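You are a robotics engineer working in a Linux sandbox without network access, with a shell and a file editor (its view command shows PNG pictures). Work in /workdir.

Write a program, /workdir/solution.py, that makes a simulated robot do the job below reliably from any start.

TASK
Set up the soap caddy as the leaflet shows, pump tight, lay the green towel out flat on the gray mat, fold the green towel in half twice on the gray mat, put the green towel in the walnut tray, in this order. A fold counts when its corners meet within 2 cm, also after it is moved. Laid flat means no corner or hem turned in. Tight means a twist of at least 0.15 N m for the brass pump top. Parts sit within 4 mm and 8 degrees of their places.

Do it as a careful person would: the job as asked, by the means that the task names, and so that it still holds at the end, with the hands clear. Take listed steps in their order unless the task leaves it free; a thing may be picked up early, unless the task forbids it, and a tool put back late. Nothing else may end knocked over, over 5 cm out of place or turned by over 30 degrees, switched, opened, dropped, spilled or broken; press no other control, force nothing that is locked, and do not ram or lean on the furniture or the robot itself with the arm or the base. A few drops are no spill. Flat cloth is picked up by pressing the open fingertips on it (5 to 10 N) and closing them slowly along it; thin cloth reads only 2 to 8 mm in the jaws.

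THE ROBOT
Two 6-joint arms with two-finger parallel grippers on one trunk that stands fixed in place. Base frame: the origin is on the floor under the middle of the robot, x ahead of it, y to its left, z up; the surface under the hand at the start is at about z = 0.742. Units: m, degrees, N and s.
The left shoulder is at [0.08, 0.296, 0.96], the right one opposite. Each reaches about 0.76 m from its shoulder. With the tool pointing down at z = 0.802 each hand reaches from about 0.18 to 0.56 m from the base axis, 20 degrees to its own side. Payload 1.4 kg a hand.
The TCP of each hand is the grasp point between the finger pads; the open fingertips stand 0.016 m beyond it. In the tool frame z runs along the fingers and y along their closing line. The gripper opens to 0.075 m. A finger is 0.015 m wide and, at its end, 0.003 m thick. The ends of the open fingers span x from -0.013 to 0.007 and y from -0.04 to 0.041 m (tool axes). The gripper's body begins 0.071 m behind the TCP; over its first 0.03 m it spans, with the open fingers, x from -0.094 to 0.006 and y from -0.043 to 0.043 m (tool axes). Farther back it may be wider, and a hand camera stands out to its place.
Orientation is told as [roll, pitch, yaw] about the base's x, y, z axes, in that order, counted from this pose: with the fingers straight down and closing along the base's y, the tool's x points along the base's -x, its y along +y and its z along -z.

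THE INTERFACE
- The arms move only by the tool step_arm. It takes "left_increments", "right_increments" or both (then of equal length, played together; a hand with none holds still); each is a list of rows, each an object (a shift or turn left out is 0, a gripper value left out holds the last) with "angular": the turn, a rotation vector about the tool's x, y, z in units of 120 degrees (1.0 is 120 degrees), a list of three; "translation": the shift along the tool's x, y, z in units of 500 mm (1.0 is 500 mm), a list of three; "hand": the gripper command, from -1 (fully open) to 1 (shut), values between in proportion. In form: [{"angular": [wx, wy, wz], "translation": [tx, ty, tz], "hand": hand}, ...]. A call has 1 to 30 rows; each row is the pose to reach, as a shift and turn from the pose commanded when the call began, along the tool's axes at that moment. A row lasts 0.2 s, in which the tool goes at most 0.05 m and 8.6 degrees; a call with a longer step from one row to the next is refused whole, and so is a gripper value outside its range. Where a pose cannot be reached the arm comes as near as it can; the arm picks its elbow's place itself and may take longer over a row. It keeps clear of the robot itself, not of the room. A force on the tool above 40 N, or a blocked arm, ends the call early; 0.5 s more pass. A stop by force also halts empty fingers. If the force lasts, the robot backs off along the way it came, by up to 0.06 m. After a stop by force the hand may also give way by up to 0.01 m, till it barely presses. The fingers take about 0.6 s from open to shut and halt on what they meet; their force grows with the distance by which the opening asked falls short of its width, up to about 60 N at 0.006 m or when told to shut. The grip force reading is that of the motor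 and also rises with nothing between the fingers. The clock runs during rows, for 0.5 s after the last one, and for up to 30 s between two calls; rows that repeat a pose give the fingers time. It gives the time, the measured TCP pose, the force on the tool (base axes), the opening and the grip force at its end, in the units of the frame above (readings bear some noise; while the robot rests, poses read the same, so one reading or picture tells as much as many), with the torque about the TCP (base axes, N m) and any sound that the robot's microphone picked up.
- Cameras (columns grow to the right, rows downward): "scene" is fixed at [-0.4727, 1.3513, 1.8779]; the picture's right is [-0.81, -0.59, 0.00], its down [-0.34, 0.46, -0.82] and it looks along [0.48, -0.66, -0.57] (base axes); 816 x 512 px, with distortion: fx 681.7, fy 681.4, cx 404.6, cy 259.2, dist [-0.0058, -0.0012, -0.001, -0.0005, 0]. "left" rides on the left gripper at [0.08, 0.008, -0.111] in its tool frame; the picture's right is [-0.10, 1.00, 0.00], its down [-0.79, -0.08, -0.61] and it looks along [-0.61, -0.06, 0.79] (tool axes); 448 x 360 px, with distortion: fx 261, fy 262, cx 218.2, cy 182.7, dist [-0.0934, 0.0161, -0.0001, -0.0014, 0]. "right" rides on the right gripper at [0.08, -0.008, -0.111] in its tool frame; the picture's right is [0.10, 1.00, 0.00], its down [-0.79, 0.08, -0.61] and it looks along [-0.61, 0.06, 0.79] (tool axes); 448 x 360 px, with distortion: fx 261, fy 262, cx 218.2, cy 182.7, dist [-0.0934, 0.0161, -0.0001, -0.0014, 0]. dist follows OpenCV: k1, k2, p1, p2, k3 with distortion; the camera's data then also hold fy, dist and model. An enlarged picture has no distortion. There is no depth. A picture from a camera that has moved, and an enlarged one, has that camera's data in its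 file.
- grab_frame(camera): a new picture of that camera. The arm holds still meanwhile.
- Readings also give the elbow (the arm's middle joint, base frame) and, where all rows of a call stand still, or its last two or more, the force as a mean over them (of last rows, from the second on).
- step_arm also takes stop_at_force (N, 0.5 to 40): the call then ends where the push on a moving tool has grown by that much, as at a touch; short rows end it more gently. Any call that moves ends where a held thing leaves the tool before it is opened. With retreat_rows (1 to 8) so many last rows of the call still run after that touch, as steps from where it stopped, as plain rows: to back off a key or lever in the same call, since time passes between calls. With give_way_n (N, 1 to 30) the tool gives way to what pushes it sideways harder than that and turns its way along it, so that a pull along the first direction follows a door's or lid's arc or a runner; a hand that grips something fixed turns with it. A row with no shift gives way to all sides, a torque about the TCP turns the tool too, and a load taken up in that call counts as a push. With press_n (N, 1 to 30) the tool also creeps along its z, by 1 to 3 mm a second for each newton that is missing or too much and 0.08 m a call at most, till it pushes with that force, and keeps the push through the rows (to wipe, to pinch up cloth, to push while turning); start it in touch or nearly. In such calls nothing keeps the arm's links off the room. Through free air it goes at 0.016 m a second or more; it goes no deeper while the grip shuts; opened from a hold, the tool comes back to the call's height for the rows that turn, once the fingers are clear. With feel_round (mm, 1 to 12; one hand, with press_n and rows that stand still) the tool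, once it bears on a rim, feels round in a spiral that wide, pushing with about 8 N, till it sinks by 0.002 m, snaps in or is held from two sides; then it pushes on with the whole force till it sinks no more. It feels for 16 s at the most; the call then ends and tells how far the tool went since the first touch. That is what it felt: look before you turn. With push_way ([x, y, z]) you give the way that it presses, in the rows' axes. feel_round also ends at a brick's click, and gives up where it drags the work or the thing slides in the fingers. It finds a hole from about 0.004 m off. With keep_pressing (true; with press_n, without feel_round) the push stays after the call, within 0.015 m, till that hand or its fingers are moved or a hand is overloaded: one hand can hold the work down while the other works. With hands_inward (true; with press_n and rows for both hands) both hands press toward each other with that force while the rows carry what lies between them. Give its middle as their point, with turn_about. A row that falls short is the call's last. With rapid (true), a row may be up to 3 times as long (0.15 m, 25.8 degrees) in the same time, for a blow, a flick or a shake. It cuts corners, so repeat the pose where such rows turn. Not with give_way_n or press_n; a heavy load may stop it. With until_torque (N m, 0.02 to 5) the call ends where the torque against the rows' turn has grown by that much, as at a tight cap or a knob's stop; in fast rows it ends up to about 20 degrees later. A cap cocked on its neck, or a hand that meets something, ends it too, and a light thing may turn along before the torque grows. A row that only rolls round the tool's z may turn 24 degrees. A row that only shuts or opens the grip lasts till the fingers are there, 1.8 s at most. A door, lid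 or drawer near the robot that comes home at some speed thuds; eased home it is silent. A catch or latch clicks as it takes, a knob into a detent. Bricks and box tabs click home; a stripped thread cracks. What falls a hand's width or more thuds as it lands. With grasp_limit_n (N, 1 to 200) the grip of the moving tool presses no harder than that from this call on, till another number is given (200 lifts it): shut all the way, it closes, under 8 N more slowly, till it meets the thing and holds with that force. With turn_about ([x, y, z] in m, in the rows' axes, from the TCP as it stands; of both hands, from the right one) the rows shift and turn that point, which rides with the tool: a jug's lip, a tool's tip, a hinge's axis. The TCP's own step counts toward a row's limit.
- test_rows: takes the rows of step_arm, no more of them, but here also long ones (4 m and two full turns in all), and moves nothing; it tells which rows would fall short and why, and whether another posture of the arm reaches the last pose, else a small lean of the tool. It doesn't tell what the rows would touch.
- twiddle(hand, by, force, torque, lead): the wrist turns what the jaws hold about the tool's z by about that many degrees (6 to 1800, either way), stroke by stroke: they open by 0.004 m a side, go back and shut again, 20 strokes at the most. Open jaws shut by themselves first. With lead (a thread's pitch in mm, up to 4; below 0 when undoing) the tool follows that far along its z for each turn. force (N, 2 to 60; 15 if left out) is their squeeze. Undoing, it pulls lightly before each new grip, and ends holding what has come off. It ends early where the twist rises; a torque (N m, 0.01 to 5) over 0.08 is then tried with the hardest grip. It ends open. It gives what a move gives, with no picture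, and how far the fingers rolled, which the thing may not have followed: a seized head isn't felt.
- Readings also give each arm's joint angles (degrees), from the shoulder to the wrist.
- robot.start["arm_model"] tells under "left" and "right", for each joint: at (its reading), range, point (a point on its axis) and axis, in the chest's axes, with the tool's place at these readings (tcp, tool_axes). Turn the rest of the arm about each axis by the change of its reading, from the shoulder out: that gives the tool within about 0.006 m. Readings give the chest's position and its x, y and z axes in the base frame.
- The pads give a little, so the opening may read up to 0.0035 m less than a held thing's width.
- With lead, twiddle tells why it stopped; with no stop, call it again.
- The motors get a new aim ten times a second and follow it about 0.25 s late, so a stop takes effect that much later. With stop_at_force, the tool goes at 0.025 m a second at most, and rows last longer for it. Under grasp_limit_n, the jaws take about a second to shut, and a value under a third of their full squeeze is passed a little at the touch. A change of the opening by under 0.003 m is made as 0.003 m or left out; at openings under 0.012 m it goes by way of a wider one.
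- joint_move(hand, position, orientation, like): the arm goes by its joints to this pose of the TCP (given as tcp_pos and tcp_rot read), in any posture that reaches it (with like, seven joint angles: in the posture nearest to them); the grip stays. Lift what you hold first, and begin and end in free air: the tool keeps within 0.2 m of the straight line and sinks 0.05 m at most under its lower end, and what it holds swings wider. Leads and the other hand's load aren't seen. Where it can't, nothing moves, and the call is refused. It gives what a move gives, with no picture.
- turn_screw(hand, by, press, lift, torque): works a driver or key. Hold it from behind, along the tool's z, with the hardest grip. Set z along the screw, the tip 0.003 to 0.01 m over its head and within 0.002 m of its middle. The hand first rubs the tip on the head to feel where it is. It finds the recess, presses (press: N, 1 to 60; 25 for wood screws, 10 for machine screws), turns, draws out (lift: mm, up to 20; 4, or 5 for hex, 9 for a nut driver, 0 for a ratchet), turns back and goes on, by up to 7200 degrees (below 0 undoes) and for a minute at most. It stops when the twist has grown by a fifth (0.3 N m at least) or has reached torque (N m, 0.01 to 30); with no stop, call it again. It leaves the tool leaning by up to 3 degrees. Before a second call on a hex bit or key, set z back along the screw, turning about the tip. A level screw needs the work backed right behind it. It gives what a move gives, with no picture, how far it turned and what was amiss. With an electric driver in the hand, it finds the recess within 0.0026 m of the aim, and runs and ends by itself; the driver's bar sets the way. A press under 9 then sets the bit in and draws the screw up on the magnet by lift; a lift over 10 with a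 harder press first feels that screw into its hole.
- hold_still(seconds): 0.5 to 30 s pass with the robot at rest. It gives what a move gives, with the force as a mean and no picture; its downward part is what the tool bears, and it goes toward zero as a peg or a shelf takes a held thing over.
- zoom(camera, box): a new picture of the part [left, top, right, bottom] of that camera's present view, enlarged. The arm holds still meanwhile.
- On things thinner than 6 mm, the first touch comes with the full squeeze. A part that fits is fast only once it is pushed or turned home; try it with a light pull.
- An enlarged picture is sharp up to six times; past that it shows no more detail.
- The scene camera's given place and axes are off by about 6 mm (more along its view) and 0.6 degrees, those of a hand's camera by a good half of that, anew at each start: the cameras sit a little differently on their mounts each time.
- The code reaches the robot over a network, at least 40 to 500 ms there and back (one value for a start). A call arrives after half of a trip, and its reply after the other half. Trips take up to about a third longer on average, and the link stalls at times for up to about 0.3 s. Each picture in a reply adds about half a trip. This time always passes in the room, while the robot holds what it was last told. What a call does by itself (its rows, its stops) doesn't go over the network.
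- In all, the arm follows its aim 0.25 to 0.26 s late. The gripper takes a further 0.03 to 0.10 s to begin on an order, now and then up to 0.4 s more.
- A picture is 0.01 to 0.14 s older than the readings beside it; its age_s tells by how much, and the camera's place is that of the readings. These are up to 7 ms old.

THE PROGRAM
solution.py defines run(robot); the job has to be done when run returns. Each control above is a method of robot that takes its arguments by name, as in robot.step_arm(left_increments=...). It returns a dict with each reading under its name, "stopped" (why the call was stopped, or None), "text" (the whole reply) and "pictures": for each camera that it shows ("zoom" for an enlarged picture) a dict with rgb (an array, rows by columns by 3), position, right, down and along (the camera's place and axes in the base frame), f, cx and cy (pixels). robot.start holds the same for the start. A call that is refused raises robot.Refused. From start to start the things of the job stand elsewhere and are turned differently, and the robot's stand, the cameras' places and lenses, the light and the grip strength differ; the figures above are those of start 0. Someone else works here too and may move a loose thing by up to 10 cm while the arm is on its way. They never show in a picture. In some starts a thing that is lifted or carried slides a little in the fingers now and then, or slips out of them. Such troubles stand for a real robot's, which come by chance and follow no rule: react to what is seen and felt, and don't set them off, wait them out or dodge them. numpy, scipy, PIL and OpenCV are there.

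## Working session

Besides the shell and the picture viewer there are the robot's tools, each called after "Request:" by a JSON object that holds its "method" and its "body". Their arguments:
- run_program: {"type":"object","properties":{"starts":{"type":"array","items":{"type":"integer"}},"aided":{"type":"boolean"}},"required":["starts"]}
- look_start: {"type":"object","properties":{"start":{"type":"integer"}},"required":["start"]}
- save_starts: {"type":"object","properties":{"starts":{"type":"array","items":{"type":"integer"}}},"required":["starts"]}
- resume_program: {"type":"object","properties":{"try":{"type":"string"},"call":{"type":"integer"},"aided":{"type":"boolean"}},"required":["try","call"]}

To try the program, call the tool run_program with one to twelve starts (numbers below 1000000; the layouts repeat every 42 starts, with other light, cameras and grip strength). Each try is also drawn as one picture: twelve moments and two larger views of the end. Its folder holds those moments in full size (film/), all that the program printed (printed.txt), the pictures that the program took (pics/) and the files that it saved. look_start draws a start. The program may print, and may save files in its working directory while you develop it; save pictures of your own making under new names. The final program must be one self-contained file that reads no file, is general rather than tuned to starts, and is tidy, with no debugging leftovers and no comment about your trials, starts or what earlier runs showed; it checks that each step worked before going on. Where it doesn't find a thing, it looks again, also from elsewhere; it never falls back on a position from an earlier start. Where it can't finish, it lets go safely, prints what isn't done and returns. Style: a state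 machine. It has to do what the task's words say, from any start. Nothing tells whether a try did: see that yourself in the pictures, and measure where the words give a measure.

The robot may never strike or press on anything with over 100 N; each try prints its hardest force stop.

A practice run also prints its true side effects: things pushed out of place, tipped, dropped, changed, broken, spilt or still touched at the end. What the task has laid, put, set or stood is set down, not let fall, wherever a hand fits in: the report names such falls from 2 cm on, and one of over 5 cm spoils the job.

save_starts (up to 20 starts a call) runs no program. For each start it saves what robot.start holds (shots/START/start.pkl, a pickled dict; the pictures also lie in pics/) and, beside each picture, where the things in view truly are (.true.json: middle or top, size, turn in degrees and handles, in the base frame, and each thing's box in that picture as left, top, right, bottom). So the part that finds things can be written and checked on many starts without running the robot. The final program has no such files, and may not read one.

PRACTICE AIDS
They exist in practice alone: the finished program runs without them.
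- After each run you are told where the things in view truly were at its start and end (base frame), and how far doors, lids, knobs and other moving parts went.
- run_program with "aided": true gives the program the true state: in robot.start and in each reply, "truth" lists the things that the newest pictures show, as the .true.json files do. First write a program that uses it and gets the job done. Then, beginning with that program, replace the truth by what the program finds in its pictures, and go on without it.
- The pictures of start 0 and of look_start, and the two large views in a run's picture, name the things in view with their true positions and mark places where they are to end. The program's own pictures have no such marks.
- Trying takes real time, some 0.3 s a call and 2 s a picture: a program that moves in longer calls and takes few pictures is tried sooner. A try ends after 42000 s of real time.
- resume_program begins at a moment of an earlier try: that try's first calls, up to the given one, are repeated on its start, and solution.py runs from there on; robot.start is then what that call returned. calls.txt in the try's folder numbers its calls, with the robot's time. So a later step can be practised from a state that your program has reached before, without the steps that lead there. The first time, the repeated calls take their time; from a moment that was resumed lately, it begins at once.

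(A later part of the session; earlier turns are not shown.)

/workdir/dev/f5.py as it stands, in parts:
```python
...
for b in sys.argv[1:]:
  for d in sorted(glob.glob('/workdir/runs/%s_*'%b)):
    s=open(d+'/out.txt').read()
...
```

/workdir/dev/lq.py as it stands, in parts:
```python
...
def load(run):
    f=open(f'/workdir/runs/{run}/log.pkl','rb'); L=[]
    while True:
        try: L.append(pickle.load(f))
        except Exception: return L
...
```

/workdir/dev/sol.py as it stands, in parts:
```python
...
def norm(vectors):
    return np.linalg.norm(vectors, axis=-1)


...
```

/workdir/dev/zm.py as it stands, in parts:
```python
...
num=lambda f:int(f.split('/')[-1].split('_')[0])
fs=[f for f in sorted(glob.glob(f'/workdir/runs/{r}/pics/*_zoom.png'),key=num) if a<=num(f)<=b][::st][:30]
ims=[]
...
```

```bash
cd /workdir/dev; python - <<'E'
import numpy as np
from scipy.spatial.distance import pdist
D={
462:([.383,.344],[.384,.273],[.318,.31],[.318,.309],[.35,.31],[[0.385,-0.324,0.755],[0.387,-0.321,0.764],[0.387,-0.337,0.769],[0.383,-0.327,0.749]],[.305,-.393],[.293,-.38],-101),
463:([.383,.394],[.384,.323],[.318,.36],[.317,.359],[.35,.36],[[0.345,-0.252,0.754],[0.345,-0.25,0.763],[0.349,-0.264,0.769],[0.344,-0.255,0.749]],[.274,-.33],[.27,-.325],-97),
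464:([.433,.394],[.433,.323],[.368,.36],[.367,.358],[.4,.36],[[0.443,-0.279,0.754],[0.446,-0.27,0.763],[0.445,-0.285,0.769],[0.441,-0.283,0.749]],[.358,-.338],[.352,-.334],-107),
465:([.384,.444],[.383,.373],[.318,.411],[.319,.41],[.35,.41],[[0.397,-0.234,0.767],[0.396,-0.226,0.749],[0.396,-0.225,0.755],[0.4,-0.222,0.764]],[.311,-.286],[.301,-.278],-105),
466:([.433,.444],[.432,.373],[.368,.41],[.366,.409],[.4,.41],[[0.368,-0.171,0.755],[0.373,-0.17,0.766],[0.378,-0.182,0.767],[0.367,-0.171,0.749]],[.314,-.26],[.311,-.254],-87),
467:([.533,.344],[.533,.273],[.468,.31],[.468,.309],[.5,.31],[[0.458,-0.258,0.749],[0.466,-0.265,0.775],[0.456,-0.253,0.762],[0.461,-0.258,0.757]],[.418,-.353],[.417,-.347],-83),
468:([.483,.294],[.483,.223],[.418,.26],[.417,.259],[.45,.26],[[0.468,-0.347,0.766],[0.462,-0.338,0.749],[0.463,-0.337,0.755],[0.466,-0.332,0.76]],[.404,-.422],[.397,-.414],-88),
469:([.433,.394],[.433,.322],[.368,.36],[.369,.36],[.4,.36],[[0.436,-0.224,0.761],[0.429,-0.225,0.755],[0.435,-0.226,0.749],[0.436,-0.228,0.769]],[.374,-.31],[.375,-.311],-90),
470:([.383,.344],[.384,.273],[.317,.31],[.316,.31],[.35,.31],[[0.331,-0.281,0.762],[0.333,-0.282,0.756],[0.337,-0.286,0.749],[0.327,-0.287,0.769]],[.293,-.38],[.29,-.381],-78),
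471:([.381,.394],[.382,.323],[.316,.36],[.316,.359],[.349,.36],[[0.364,-0.253,0.767],[0.371,-0.248,0.749],[0.37,-0.247,0.755],[0.365,-0.238,0.762]],[.306,-.329],[.296,-.329],-89),
472:([.383,.444],[.383,.373],[.318,.41],[.317,.409],[.35,.41],[[0.37,-0.224,0.755],[0.371,-0.223,0.763],[0.372,-0.24,0.769],[0.37,-0.225,0.749]],[.293,-.298],[.287,-.288],-101),
473:([.483,.444],[.482,.373],[.417,.41],[.416,.41],[.45,.41],[[0.434,-0.163,0.759],[0.435,-0.168,0.754],[0.437,-0.17,0.749],[0.435,-0.174,0.772]],[.38,-.256],[.376,-.259],-88)}
P=np.array([[.0335,.034],[.0335,-.0375],[-.032,0],[-.032,0]])
for s,d in D.items():
    off=np.linalg.norm(np.array(d[:4])-d[4]-P,axis=1)*1e3; c=np.array(d[5]); a=np.radians(d[8]+90); R=np.array([[np.cos(a),-np.sin(a)],[np.sin(a),np.cos(a)]])
    print(s,'parts off mm',off.round(1),'corners xy %.1f  3D %.1f'%(pdist(c[:,:2]).max()*1e3,pdist(c).max()*1e3),'corner in tray frame',(np.abs((c[:,:2]-d[7])@R).max(0)*1e3).round())
E
cat src/70_cloth.py | sed -n 1,175p
```

```text
462 parts off mm [0.5 0.7 0.  1. ] corners xy 16.0  3D 22.7 corner in tray frame [84. 76.]
463 parts off mm [0.5 0.7 0.  1.4] corners xy 14.6  3D 22.5 corner in tray frame [71. 84.]
464 parts off mm [0.5 0.7 0.  2.2] corners xy 15.0  3D 20.5 corner in tray frame [75. 89.]
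465 parts off mm [0.5 0.7 1.  1. ] corners xy 12.4  3D 19.7 corner in tray frame [81. 80.]
466 parts off mm [0.5 1.6 0.  2.2] corners xy 15.6  3D 23.8 corner in tray frame [71. 81.]
467 parts off mm [0.5 0.7 0.  1. ] corners xy 15.6  3D 28.1 corner in tray frame [59. 89.]
468 parts off mm [0.5 0.7 0.  1.4] corners xy 15.1  3D 20.1 corner in tray frame [73. 80.]
469 parts off mm [0.5 0.7 0.  1. ] corners xy 7.6  3D 20.1 corner in tray frame [61. 87.]
470 parts off mm [0.5 0.7 1.  2. ] corners xy 10.0  3D 22.4 corner in tray frame [66. 89.]
471 parts off mm [1.5 0.7 1.  1.4] corners xy 15.0  3D 19.9 corner in tray frame [76. 90.]
472 parts off mm [0.5 0.7 0.  1.4] corners xy 17.0  3D 25.1 corner in tray frame [74. 80.]
473 parts off mm [0.5 1.6 1.  2. ] corners xy 11.0  3D 23.4 corner in tray frame [64. 94.]
# ---------------------------------------------------------------- seeing and holding cloth

TOWEL_SIZES = np.array([(0.355, 0.255), (0.355, 0.128), (0.18, 0.13)])
NEAT = ((0.954, 0.015, 40), (0.95, 0.012, 40), (0.88, 0.018, 130))
TIP = np.array([0.0, 0.0, FINGERTIP])
AHEAD, LEFT = np.eye(3)[:2]
EMPTY = 0.0008
HOVER = 0.06


def on_mat(place, height=0.0):
    return np.append(place[:2], MAT_TOP + height)


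def fingertips(arm):
    return apply(arm.pose(), TIP)


def corner_pinch(corner, yaw=None):
    """The spot, yaws and opening for a pinch at a corner; unless a yaw is given, the jaws close across it."""
    tip, inward = corner
    return on_mat(tip + 0.018 * inward), bearing(inward) + np.array([0, np.pi]) if yaw is None else [yaw], 0.05


def layer_corners(view, place, ways):
    """Where folded cloth has its outermost corner and that of its top layer, along two ways from a place.

    The top layer is the inmost stretch of cloth that no edge crosses.
    """
    steps = np.arange(-0.06, 0.03, 0.0005)
    pixels = view.project(place + steps[:, None] * ways[0] + steps[:, None, None] * ways[1])
    green = sample(view.likeness(GREEN), pixels) > 0.5
    down, right = np.gradient(np.log(sample(view.rgb.mean(-1), pixels) + 4))
    slope = np.hypot(cv2.GaussianBlur(down, (0, 0), 3, sigmaY=0.6), cv2.GaussianBlur(right, (0, 0), 0.6, sigmaY=3))
    plain = green & (slope < 3.2 * np.median(np.append(slope[green], 0)))
    corners = []
    for mask in (green, plain):
        labels = cv2.connectedComponents(cv2.erode(np.uint8(mask), disc(8)))[1]
        inmost = labels == np.bincount(labels[:40, :40].ravel(), minlength=2)[1:].argmax() + 1
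        row, column = np.unravel_index((inmost + steps + steps[:, None]).argmax(), inmost.shape)
        corners.append(steps[[column, row]] + 0.004)
    return corners


class Patch:
    """The towel as these views show it from above: its outline, and where that runs out of sight.

    The smallest rectangle around it has its length along a direction that points to the left.
    """
    CELL = 0.002

    def __init__(self, views, around, solids, layers=1, reach=0.4):
        self.views, self.solids = views, solids
        green, hidden = True, False
        for height in (0.002 * layers, 0.005 * layers):
            self.chart = Chart(around[:2] - reach, around[:2] + reach, MAT_TOP + height, self.CELL)
            total, count = self.chart.votes(views, GREEN, solids)
            green, hidden = green & (total > 0.5 * count), hidden | (count == 0)
        green = cv2.morphologyEx(cv2.morphologyEx(np.uint8(green), cv2.MORPH_OPEN, disc(1)), cv2.MORPH_CLOSE, disc(3))
        rings = cv2.findContours(green, cv2.RETR_EXTERNAL, cv2.CHAIN_APPROX_NONE)[0]
        ring = max(rings, key=cv2.contourArea, default=np.zeros((3, 1, 2), np.int32))
        self.area = cv2.contourArea(ring) * self.CELL ** 2
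        self.outline = self.chart.place(ring[:, 0])
        self.mask = cv2.drawContours(np.zeros_like(green), [ring], 0, 1, -1)
        self.inside = self.chart.points[self.mask > 0]
        self.middle = self.inside.mean(0)
        self.unsure = self.outline[cv2.dilate(np.uint8(hidden), disc(3))[ring[:, 0, 1], ring[:, 0, 0]] > 0]
        box = self.chart.place(cv2.boxPoints(cv2.minAreaRect(ring)))
        sides = sorted(np.diff(box[:3], axis=0), key=norm, reverse=True)
        self.size = norm(np.array(sides))
        self.along = heading(bearing(sides[0]) % np.pi)
        self.across = np.cross(self.along, UP)

    def corner(self, way, near=None, within=0.04):
        """The outline's farthest point that way (near a place, if given), and the direction from it into the cloth."""
        reach = self.outline @ unit(way)
        if near is not None:
            reach -= 10 * np.maximum(norm((self.outline - near)[:, :2]) - within, 0)
        tip = self.outline[reach > reach.max() - 0.0015]
        tip = tip[norm(tip - self.outline[reach.argmax()]) < 0.015].mean(0)
        inside = self.inside - tip
        return tip, unit(inside[norm(inside) < 0.04].sum(0))

    def sharp_corners(self):
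        before, after = (unit(np.roll(self.outline, k, 0) - self.outline) for k in (14, -14))
        sharpness = norm(before + after) * np.sign(np.cross(before, after)[:, 2])
        found = []
        while sharpness.max() > 1:
            best = sharpness.argmax()
            found.append(self.corner(-before[best] - after[best], self.outline[best], 0.01))
            sharpness[norm(self.outline - self.outline[best]) < 0.035] = 0
        return found

    def square_corner(self, end, side):
        """Where a rectangular towel has its corner: at the left or right end (1, -1), far or near (1, -1)."""
        return self.corner(end * self.along + side * self.across)[0]

    def end(self, end):
        """The middle of a rectangular towel's left or right end."""
        return (self.square_corner(end, 1) + self.square_corner(end, -1)) / 2

    def misfit(self, folds):
        """How far the outline and its corners are off the rectangle of a towel with so many folds."""
        half, axes = TOWEL_SIZES[folds] / 2, np.array([self.along, self.across])
        signs = np.array(list(itertools.product((-1, 1), repeat=2)))
        corners = np.array([self.square_corner(*sign) for sign in signs])
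        short = (half - (corners - self.middle) @ axes.T * signs).sum(-1) / np.sqrt(2)
        beyond = (np.abs((self.outline - self.middle) @ axes.T) - half).max(-1)
        return max(short.max(), np.abs(beyond).max())

    def share(self, folds=0):
        """Its area as a share of that of a towel with so many folds."""
        return self.area / TOWEL_SIZES[folds].prod()

    def creases(self, folds):
        """How many cells well within the outline show an edge or a ridge of cloth."""
        counts = []
        for view in self.views:
            light = blur(np.log(sample(view.rgb[..., 1], view.project(self.chart.points)) + 4), 1.0)
            within = cv2.erode(self.mask * view.shows(self.chart.points, self.solids), disc(8 + 2 * folds)) > 0
            counts.append((np.hypot(*np.gradient(light))[within] > 0.045).sum())
        return max(counts)

    def is_neat(self, folds):
        """Whether it is a towel that lies flat or evenly folded, with no corner or hem turned in."""
        share, misfit, creases = NEAT[folds]
        return self.share(folds) > share and self.misfit(folds) < misfit and self.creases(folds) < creases

    def overhang(self, pose, size):
        """How far the outline passes beyond a rectangle."""
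        return (np.abs(apply(inverse(pose), self.outline)[:, :2]) - np.array(size[:2]) / 2).max()

    def hem(self, start, end):
        """From 0 to 1: how plainly an edge of cloth runs all the way from one place to another."""
        across = np.cross(UP, unit(end - start)) * np.linspace(-0.008, 0.008, 17)[:, None]
        strip = np.linspace(start, end, 100)[:, None] + across
        total, count = np.zeros((2, len(strip)))
        for view in self.views:
            light = np.log(sample(view.rgb, view.project(strip)) + 4)
            contrast = norm(np.diff(cv2.GaussianBlur(light, (0, 0), 0.7, sigmaY=3), axis=1)).max(1) / 0.025
            contrast += np.ptp(sample(view.likeness(GREEN), view.project(strip)), axis=1) > 0.8
            seen = view.shows(strip, self.solids).all(1)
            total, count = total + seen * np.minimum(contrast, 1), count + seen
        return (total / np.maximum(count, 1)).sum() / max((count > 0).sum(), 1)

    def edge(self, side):
        """The left and right corners on the far (1) or near (-1) side of a towel that lies about flat."""
        return [self.corner(end * LEFT + side * AHEAD) for end in (1, -1)]

    def upper_edge(self):
        """The left and right corners of the upper flap's long edge, for a towel folded along its diagonal."""
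        edges = []
        for end in (1, -1):
            wedge, inward = self.corner(end * LEFT), -end * LEFT
            starts = [wedge[0] + 0.06 * inward + rise * AHEAD for rise in np.arange(0.025, 0.066, 0.01)]
            ends = [wedge[0] + 0.18 * inward + rise * AHEAD for rise in np.arange(0.09, 0.151, 0.01)]
            plain = max(self.hem(*pair) for pair in itertools.product(starts, ends))
            edges.append(([wedge, self.corner(AHEAD + 0.7 * inward)][::end], plain))
        print(' flaps', [round(e[1], 2) for e in edges])  # DEV
        return ranked(edges)[0][0]


class Hands:
    """Pinches cloth, and leads it along paths of the fingertips with one hand or both.

    The steadier they are, the less the hands tilt or swerve to ease their reach.
    """

    def __init__(self, body, steadiness=1):
        self.body, self.steadiness = body, steadiness

    def patch(self, views, around, layers=1, reach=0.4):
        tray = self.body.things['tray']
        return Patch(views, around, self.body.solids(tray) + ROBOT_BODY, layers, reach)
```

View /workdir/runs/085_start464/film.png

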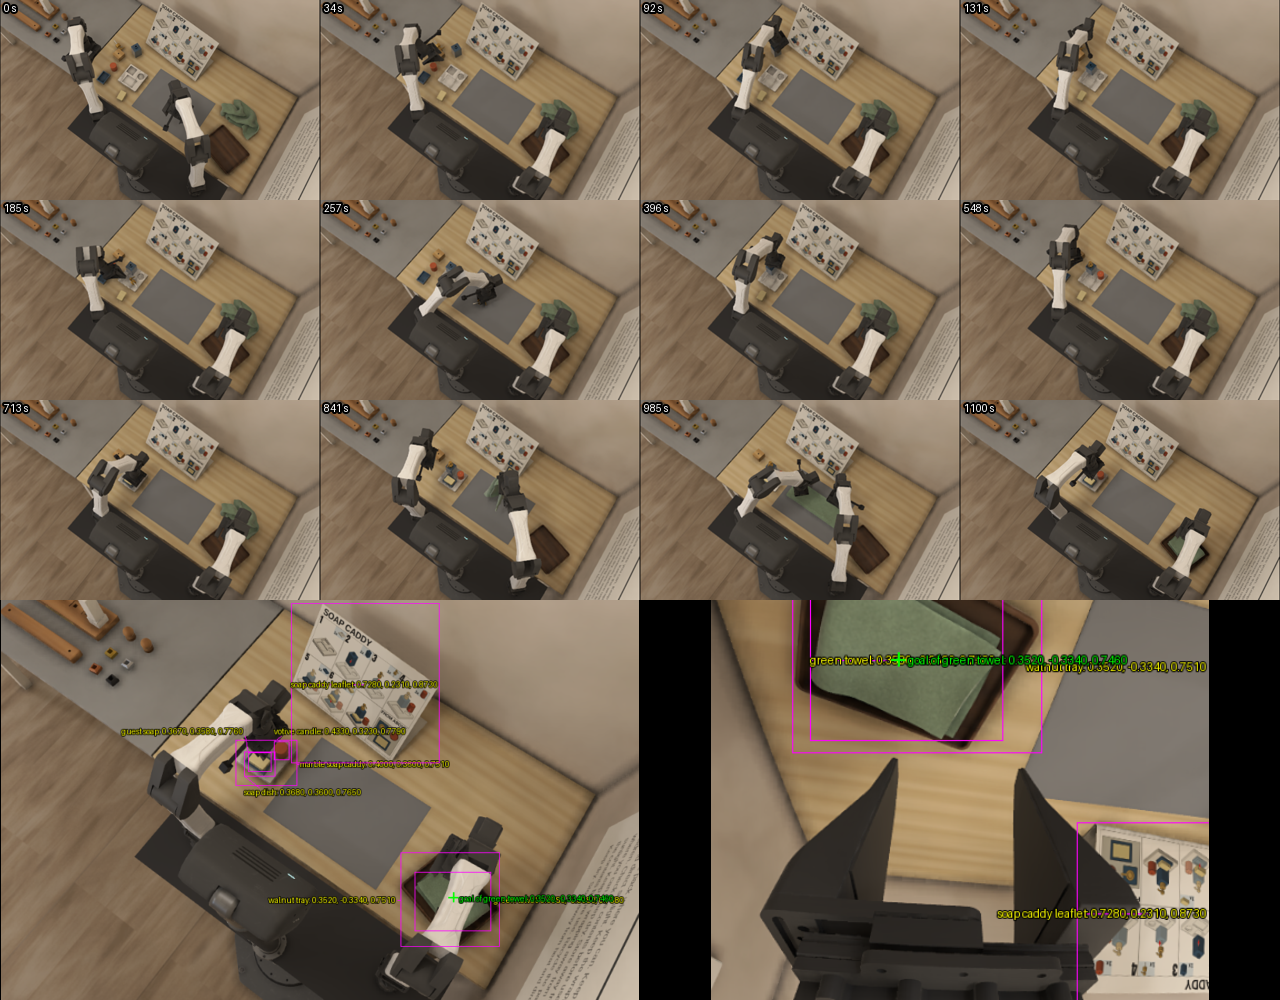

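```bash
cd /workdir/dev; cat > fl.py <<'E'
# fl.py BATCH : rectified last picture in which the whole open towel shows
import sys,glob,json,cv2,numpy as np
out=[]
num=lambda f:int(f.split('/')[-1].split('_')[0])
for d in sorted(glob.glob('/workdir/runs/%s_*'%sys.argv[1])):
    x,y=np.meshgrid(np.arange(.75,.12,-.002),np.arange(.4,-.36,-.002),indexing='ij'); P=np.stack([x,y,0*x+.745],-1); pick=None
    for f in sorted(glob.glob(d+'/pics/*_zoom.png'),key=num)[::-1]:
        j=json.load(open(f[:-3]+'json')); L=(P-j['position'])@np.array([j['right'],j['down'],j['along']]).T
        uv=(np.array([j['cx'],j['cy']])+j['f']*L[...,:2]/np.maximum(L[...,2:],1e-3)).astype(np.float32)
        im=cv2.remap(cv2.imread(f),uv,None,cv2.INTER_LINEAR); b=cv2.GaussianBlur(im,(0,0),1).astype(float)+3
        g=np.uint8((b[...,1]/b[...,2]>.99)&(b[...,1]/b[...,0]>1.14)&(b[...,1]>30)); n,l,st,c=cv2.connectedComponentsWithStats(g)
        if n<2: continue
        k=1+st[1:,4].argmax(); a=st[k,4]*4e-6
        if pick and pick[3]-num(f)>5: break
        if a>.066 and (not pick or a>pick[0]): pick=(a,cv2.getRectSubPix(im,(230,180),tuple(map(float,c[k]))),num(f),pick[3] if pick else num(f))
    im=cv2.resize(np.clip(pick[1]*1.4,0,255).astype(np.uint8),None,fx=1.35,fy=1.35); cv2.putText(im,'%s #%d %.3f'%(d[-3:],pick[2],pick[0]),(2,12),0,.45,(0,255,255),1); out.append(im)
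cv2.imwrite('a.png',np.vstack([np.hstack(out[k:k+4]) for k in range(0,12,4)]))
E
python fl.py 085
```

```text
(no output)
```

View /workdir/dev/a.png

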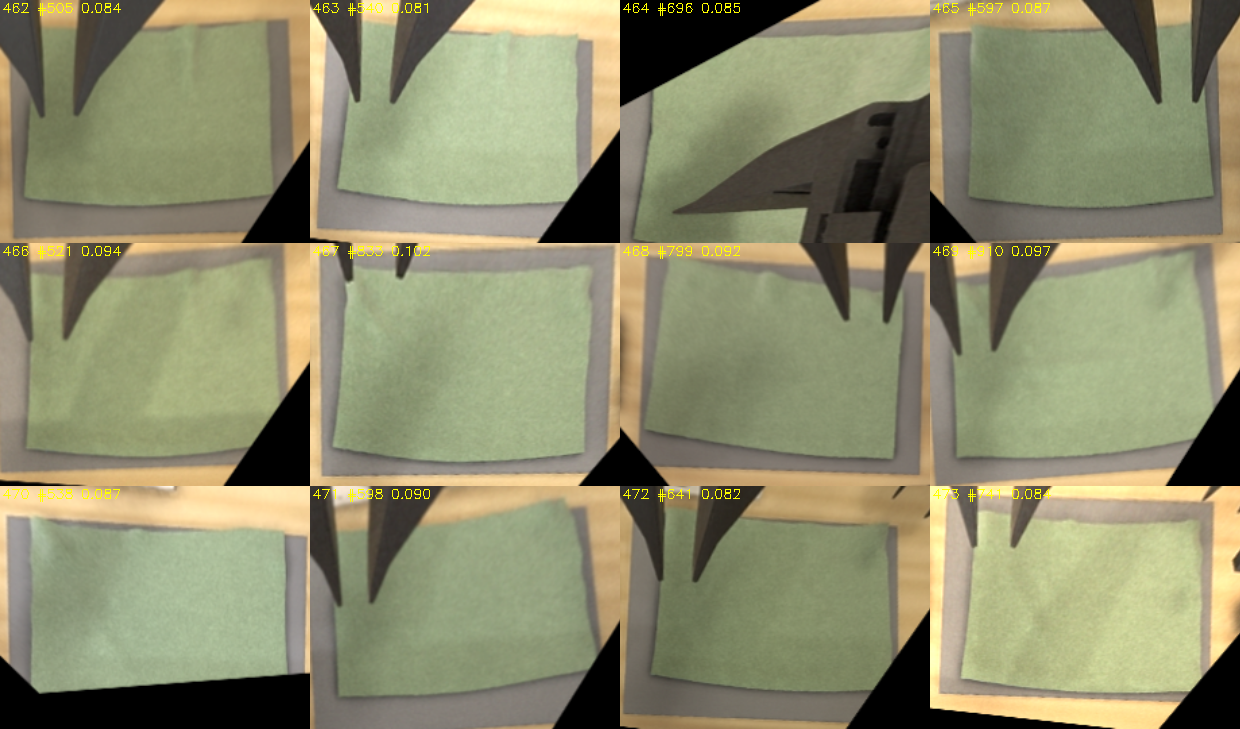

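```bash
cd /workdir/dev; cat src/80_towel.py; grep -h "look f0 a0.9[5-9]\|look f0 a1" ../runs/077_*/out.txt | cut -c1-100 | head -40
```

```text
# ---------------------------------------------------------------- spreading, folding and stowing the towel

HANDY_REACH = 0.42
NEAREST_HEM = 0.222
CORNER_GAP = 0.0205
CARRYING_RESERVE = 0.002


class Laundry:
    """The steps with the towel. Paths are given as (ahead, left, up) from the middle of the working place."""

    def __init__(self, body, scout):
        self.body, self.scout, self.hands = body, scout, Hands(body)
        self.mat, self.tray = body.things['mat'], body.things['tray']
        self.both = (body.left, body.right)

    def centre(self):
        """Where the flat towel's middle is to lie: on the mat, as handy for the arms as that allows."""
        middle = on_mat(self.mat.pose[:3, 3])
        return middle + np.clip((HANDY_REACH * AHEAD - middle) * [0.35, 0.1, 0], -0.015, 0.022)

    def lies_well(self, patch):
        """Whether the towel is on the mat, and not too near the robot for upright hands."""
        return patch.overhang(self.mat.pose, MAT_SIZE) < 0.014 and patch.outline[:, 0].min() > NEAREST_HEM

    def is_in_tray(self, patch, margin):
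        return self.tray.pose is not None and patch.overhang(self.tray.pose, TRAY_SIZE) < margin

    def span(self):
        return norm(fingertips(self.body.left) - fingertips(self.body.right))

    def look(self, layers=1):
        """The towel on the mat, as both cameras show it."""
        crossing_first = sorted(self.both, key=lambda arm: arm.way * (fingertips(arm) - self.centre())[1])
        views = [self.hands.lookout(arm) for arm in crossing_first]
        patch = self.hands.patch(views, self.centre(), layers)
        if len(patch.unsure):
            views += [self.hands.lookout(arm, 20 * DEG) for arm in self.both]
            patch = self.hands.patch(views, self.centre(), layers)
        return patch

    def look_at(self, arm, place, layers):
        views = []
        for distance in (0.32, 0.3):
            self.body.aim(arm, on_mat(place, 0.02), distance, views, 25 * DEG)
            views.append(self.body.picture(arm))
        return self.hands.patch(views, place, layers)

    def locate(self, layers):
        """The towel wherever it lies: on the mat, else as the hand on its side of the table sees it."""
        patch = self.look(layers)
        if patch.area > 0.006 and abs(patch.middle[1] - self.centre()[1]) < 0.19:
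            return patch
        for arm in self.both[::-1]:
            self.hands.stand_by(self.body.other(arm))
            patch = self.hands.patch(self.scout.sweep(arm), self.centre() + [0.1, 0.3 * arm.way, 0], 4)
            if patch.area > 0.006:
                return self.look_at(arm, patch.middle, 4)
        raise Setback('the towel was not found')

    def lead_both(self, path, span, toe=None, pace=0.025):
        """Leads the hands abreast along a path of (ahead, up), turning them outward to the toe (degrees)."""
        points = self.centre() + np.insert(path, 1, 0, axis=1)
        yaws = None if toe is None else {arm: arm.way * toe * DEG for arm in self.both}
        self.hands.lead({arm: points + span / 2 * arm.way * LEFT for arm in self.both}, yaws, pace)

    def stretch(self, ahead, height, most, toe):
        """Brings the hands abreast and draws them apart until the cloth between them is taut."""
        self.lead_both([(ahead, height)], self.span(), toe)
        while self.span() < most - 0.02:
            before = self.span()
            self.lead_both([(ahead, height)], min(before + 0.045, most))
            print(' span', round(self.span() * 1e3), end='')  # DEV
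            if self.span() < before + 0.015:
                break

    def put_down(self):
        """Lowers what the hands hold of the towel onto the mat, away from the caddy and the tray."""
        places = {arm: fingertips(arm) - self.centre() for arm in self.both if not arm.opening and arm.width > EMPTY}
        for arm in [arm for arm, place in places.items() if place[2] < 0.04]:
            self.hands.let_go([arm], 0.06)
            self.hands.stand_by(arm)
            del places[arm]
        if places:
            most = np.array([0.1, 0.17 if len(places) == 2 else 0.08, 0.035])
            self.hands.lead({arm: [self.centre() + np.clip(place, -most, most)] for arm, place in places.items()})
            self.hands.let_go(places, OPEN)

    def take_heap(self, patch, top_end):
        """Pinches the towel as it lies and gives the arm that holds it.

        It takes the top layers near an end (1 left, -1 right), or else (0) a tip or an edge that is easy to get at.
        """
        hands, random, aside = self.hands, self.body.random, patch.middle[1] - self.centre()[1]
        arm = self.body.left if (patch.middle[1] if abs(aside) < 0.15 else aside) > 0 else self.body.right
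        hands.stand_by(self.body.other(arm))
        if top_end:
            spot = on_mat(patch.end(top_end) - 0.03 * top_end * patch.along, 0.02)
            hands.pinch({arm: hands.poise(arm, spot, bearing(patch.along) + np.arange(4) * np.pi / 2, 0.05)})
            return arm
        tips = patch.sharp_corners() + [patch.corner(-heading(arm.outward(patch.middle) + random.normal() / 2))]
        costs = [hands.approaches(arm, *corner_pinch(tip))[1].min() + 0.4 * rank + 1.2 * random.random()
                 for rank, tip in enumerate(tips)]
        costs[-1] += 1
        print('tips', np.array(costs))  # DEV
        hands.pinch({arm: hands.poise_at_corner(arm, tips[np.argmin(costs)])})
        return arm

    def trail(self, arm):
        """Lets the towel hang from one hand, then lays it out toward that hand's side, its lowest corner trailing."""
        hands, side, here = self.hands, arm.way * LEFT, on_mat(fingertips(arm))
        middle = self.centre() + [-0.04, 0.01 if arm.way > 0 else -0.06, 0]
        inward = unit(middle - here)
        lift = [here + 0.04 * inward + 0.2 * UP, here + 0.12 * inward + 0.34 * UP, middle - 0.18 * side + 0.4 * UP]
        hands.lead({arm: lift}, {arm: -50 * arm.way * DEG})
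        arc = [middle + out * side + up * UP for out, up in ((-0.12, 0.36), (0.04, 0.24), (0.18, 0.1))]
        hands.lead({arm: arc}, {arm: -70 * arm.way * DEG})

    def take_tail(self, arm):
        """Pinches the tip that trails on this hand's side while the other hand holds the towel."""
        for last in (False, True):
            tail = self.hands.patch([self.hands.lookout(arm)], self.centre()).corner(arm.way * LEFT)
            if norm(tail[0] - fingertips(self.body.other(arm))) < 0.19:
                raise Setback('the towel hangs in a lump')
            try:
                return self.hands.pinch({arm: self.hands.poise_at_corner(arm, tail)})
            except Setback:
                if last:
                    raise
                self.hands.let_go([arm])

    def shake_out(self, patch, top_end):
        """Passes the towel from hand to hand until they hold opposite corners, and lays it down doubled."""
        arm = self.take_heap(patch, top_end)
        for passes_left in range(6, -1, -1):
            self.trail(arm)
            self.take_tail(self.body.other(arm))
            note(self, 'trail %s %.3f' % (arm.side, self.span()))  # DEV
            self.stretch(-0.03, 0.1, 0.43, -35)
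            note(self, 'stretched %.3f' % self.span())  # DEV
            if self.span() > 0.39 or not passes_left:
                break
            self.lead_both([(-0.03, 0.035)], self.span() - 0.01)
            self.hands.let_go([arm])
            self.hands.stand_by(arm)
            arm = self.body.other(arm)
        span = self.span() - 0.006
        self.lead_both([(0, 0.24), (0.14, 0.24)], span, -50)
        note(self, 'diagonal %.3f' % self.span(), 1)  # DEV
        arc = [(0.13, 0.215), (0.07, 0.19), (0, 0.15), (-0.07, 0.08), (-0.11, 0.02), (-0.115, 0.006)]
        self.lead_both(arc, span, -70)
        self.hands.let_go(self.both)

    def lay_out(self, edge, way):
        """Lifts the towel by the corners of a long edge and lays it down in a shallow arc, ahead (1) or back (-1)."""
        hands, normal = self.hands, np.cross(edge[0][0] - edge[1][0], UP)
        hands.pinch({arm: hands.poise_at_corner(arm, corner, bearing(normal) + arm.way * way * 35 * DEG)
                     for arm, corner in zip(self.both, edge)})
        note(self, 'edge %d' % way)  # DEV
        hands.lead({arm: [fingertips(arm) + 0.08 * UP] for arm in self.both})
        self.stretch(0, 0.25, 0.34, 20 * way)
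        span = self.span() - 0.003
        self.lead_both([(-0.14 * way, 0.25)], span)
        note(self, 'hang %.3f' % self.span(), 1)  # DEV
        arc = np.array([(-0.135, 0.22), (-0.07, 0.19), (0, 0.135), (0.06, 0.07), (0.1, 0.02), (0.115, 0.003)])
        self.lead_both(arc * [way, 1], span, 35 * way)
        hands.let_go(self.both)

    def seen_corners(self, arm, patch, end, sides, moved, layers):
        """Corners at one end of the towel, which has moved about so far, as this hand's camera shows them."""
        seen = self.hands.patch([self.body.picture(arm)], patch.end(end) + moved, layers, 0.2)
        return [seen.corner(end * patch.along + side * patch.across, patch.square_corner(end, side) + moved)[0]
                for side in sides]

    def corners_meet(self, arm, patch, end, corner, layers, reserve=CARRYING_RESERVE):
        """Whether the layers meet at the place of the far corner at one end, as seen from straight above."""
        place, ways = on_mat(corner, 0.005 * layers), (end * patch.along, patch.across)
        self.body.aim(arm, place, 0.21, insistence=15)
        view = self.body.picture(arm, place - 0.012 * sum(ways), 0.11)
        outer, upper = layer_corners(view, place, ways)
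        peek(self, view, corner, ways, layers, outer, upper)  # DEV
        return max(norm(outer), norm(outer - upper)) < CORNER_GAP - reserve

    def fold_lengthwise(self, patch):
        """Lays the near edge on the far one with both hands, drawing the towel closer; tells whether it meets.

        The hands stop short by the hem that they hold, which unrolls as they open and go on. The upper
        layer goes a little to the left, as the inside of the second fold will push its right end out again.
        """
        hands, ahead, poses = Hands(self.body, 25), patch.across, {}
        for arm in self.both:
            tip, outward = patch.square_corner(arm.way, -1), arm.way * patch.along
            pose = hands.poise(arm, on_mat(tip + 0.012 * ahead - 0.02 * outward), [bearing(-outward)], 0.04)
            poses[arm] = shift(hands.drift(arm, tip, outward - ahead)) @ pose
        hands.pinch(poses)
        note(self, 'pinched')  # DEV

        def lead(origins, path):
            hands.lead({arm: [on_mat(origins[arm] + forth * ahead, up) for forth, up in path] for arm in self.both},
                       pace=0.013)

        draw = np.clip(patch.middle[0] + 0.065 - HANDY_REACH, 0, 0.125)
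        aside = {arm: between(poses[arm], arm.pose())[0] @ patch.along - 0.018 * arm.way + 0.007 for arm in self.both}
        lead({arm: fingertips(arm) for arm in self.both}, [(-draw, 0.03), (0.033 - draw, 0.055), (0.113 - draw, 0.09)])
        corners = {arm: self.seen_corners(arm, patch, arm.way, [1], -(draw + 0.01) * ahead, 1)[0] for arm in self.both}
        goals = {arm: corners[arm] - (0.036 - 0.003 * arm.way) * ahead + aside[arm] * patch.along for arm in self.both}
        note(self, 'apex')  # DEV
        lead(goals, [(-0.035, 0.065), (-0.015, 0.045), (0, 0.03)])
        lead(goals, [(0, 0.02)])
        note(self, 'over')  # DEV
        self.body.set_jaws(self.both, 0.03, wait=3)
        lead(goals, [(0.025, 0.022), (0.02, 0.08)])
        return all(self.corners_meet(arm, patch, arm.way, corners[arm], 2) for arm in self.both)

    def poise_at_end(self, hands, arm, patch, bite, opening, layers, lean=0.0):
        """Gives the pose to pinch the middle of the folded towel's right end, one finger coming down beside it."""
        mark = patch.end(-1)
        pose = hands.poise(arm, on_mat(mark + bite * patch.along), [bearing(patch.across)], opening, -lean)
        return shift(hands.drift(arm, mark, -patch.along, layers) @ patch.along * patch.along) @ pose

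    def fold_across(self, patch):
        """Lays the right end on the left one, drawing the towel toward the right arm; tells whether it meets.

        The ends are lined up by the crease, which lies flatter than the open corners and so shows more truly.
        At full stretch the hand has to tilt, which throws the hem ahead.
        """
        hands, arm = Hands(self.body, 10), self.body.right

        def lead(near, far, path):
            throw = 0.18 * np.clip(near[1] - 0.105, 0, 0.06)
            origin = near + (far - near) @ patch.along / 2 * patch.along + (from_crease - throw) * patch.across
            hands.lead({arm: [on_mat(origin + forth * patch.along, up) for forth, up in path]}, pace=0.015)

        hands.stand_by(self.body.left)
        pose = self.poise_at_end(hands, arm, patch, 0.012, 0.055, 2, 5 * DEG)
        self.body.glide(arm, shift(-0.02 * patch.across) @ arm.pose())
        near, far = self.seen_corners(arm, patch, -1, (-1, 1), 0, 2)
        hands.pinch({arm: pose})
        from_crease = (fingertips(arm) - near) @ patch.across - 0.002
        note(self, 'pinched %.1f' % (from_crease * 1e3))  # DEV
        draw = max(patch.end(1)[1] - max(self.mat.pose[1, 3], 0.09), 0)
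        lead(near, far, [(0.01 - draw / 3, 0.04), (0.04 - draw, 0.1), (0.12 - draw, 0.12), (0.18 - draw, 0.135),
                         (0.25 - draw, 0.095)])
        near, far = self.seen_corners(arm, patch, 1, (-1, 1), -draw * patch.along, 2)
        note(self, 'near')  # DEV
        lead(near, far, [(-0.043, 0.045)])
        lead(near, far, [(-0.041, 0.032)])
        note(self, 'over')  # DEV
        hands.let_go([arm], 0.04)
        hands.stand_by(self.body.right)
        return self.corners_meet(self.body.left, patch, 1, far - 0.007 * patch.along, 4)

    def look_in_tray(self):
        """Finds the tray anew, and gives what shows of the towel in and around it."""
        arm = self.body.right
        if self.tray.pose is None:
            self.scout.search(arm, self.tray, [])
        patch = self.look_at(arm, self.tray.centre(), 4)
        if not self.scout.confirm(patch.views[-1:], self.tray):
            self.scout.search(arm, self.tray, patch.views)
        return patch

    def stow(self, patch):
        """Draws the folded towel into the tray by its closed end, which keeps its layers in line.

        They would slide if it hung free or scraped hard over the rim, so it is only half lifted, a little more there.
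        """
        hands, arm = self.hands, self.body.right
        hands.stand_by(self.body.left)
        self.look_in_tray()
        pose = self.poise_at_end(hands, arm, patch, 0.025, OPEN, 4, 14 * DEG)
        hands.pinch({arm: pose})
        note(self, 'pinched')  # DEV
        swing = wrap(bearing(self.tray.pose[:3, 1]) - bearing(patch.along), np.pi)
        middle = on_mat(patch.middle + between(pose, arm.pose())[0] - 0.015 * patch.along)
        move = shift(self.tray.pose[:3, 3] + 0.006 * UP) @ turn('z', swing) @ shift(-middle)

        def stops(*path):
            return [shift(back * patch.along + up * UP) @ arm.pose() for back, up in path]

        leaving, landing = stops((0, 0), (0, 0.03), (-0.02, 0.06)), move @ stops((0.01, 0.025), (0.01, 0.004))
        crossing = move @ stops((0.15, 0.06), (0.09, 0.08), (0.05, 0.08), (0.025, 0.05))
        for part in ([*leaving, *crossing[crossing[:, 1, 3] < leaving[-1][1, 3]], landing[0]], landing):
            hands.carry({arm: np.vstack([line(a, b, 0.004, 2 * DEG) for a, b in zip(part, part[1:])])}, 0.008)
        hands.let_go([arm], 0.06)


!! 592 look f0 a0.96 [356. 265.] mis 14 over -17 c0 0.95
!! 770 look f0 a0.97 [358. 264.] mis 12 over -14 c0 0.97
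!! 877 look f0 a0.97 [358. 264.] mis 14 over -20 c0 0.96
!! 564 look f0 a0.98 [358. 268.] mis 12 over -0 c0 0.97
!! 661 look f0 a0.96 [358. 263.] mis 15 over -9 c0 0.97
!! 686 look f0 a0.99 [358. 266.] mis 9 over -2 c0 0.99
!! 582 look f0 a0.96 [359. 268.] mis 14 over -15 c0 0.95
!! 587 look f0 a0.96 [358. 281.] mis 21 over -5 c95 0.96
!! 611 look f0 a0.97 [359. 268.] mis 11 over 6 c0 0.97
!! 557 look f0 a0.96 [356. 264.] mis 13 over -2 c0 0.97
!! 489 look f0 a0.96 [356. 263.] mis 18 over 13 c0 0.96
!! 509 look f0 a0.97 [356. 267.] mis 12 over -9 c0 0.96
!! 601 look f0 a0.95 [356. 259.] mis 17 over -2 c0 0.98
!! 625 look f0 a0.96 [356. 261.] mis 12 over -5 c0 0.97
!! 649 look f0 a0.98 [358. 270.] mis 11 over -2 c0 0.97
!! 534 look f0 a0.96 [355. 260.] mis 15 over 6 c0 0.96
!! 650 look f0 a0.97 [356. 270.] mis 15 over -1 c17 0.97
!! 670 look f0 a0.99 [358. 269.] mis 11 over 3 c0 0.98
!! 580 look f0 a0.96 [357. 262.] mis 15 over -18 c0 0.94
!! 794 look f0 a0.99 [359. 262.] mis 9 over -6 c0 0.98
!! 588 look f0 a0.98 [361. 262.] mis 17 over -11 c0 0.95
!! 612 look f0 a0.96 [357. 268.] mis 19 over -11 c107 0.95
!! 653 look f0 a0.99 [358. 268.] mis 8 over -12 c0 0.97
!! 874 look f0 a0.98 [360. 261.] mis 13 over 9 c0 0.98
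!! 515 look f0 a0.97 [356. 265.] mis 12 over -12 c0 0.96
```

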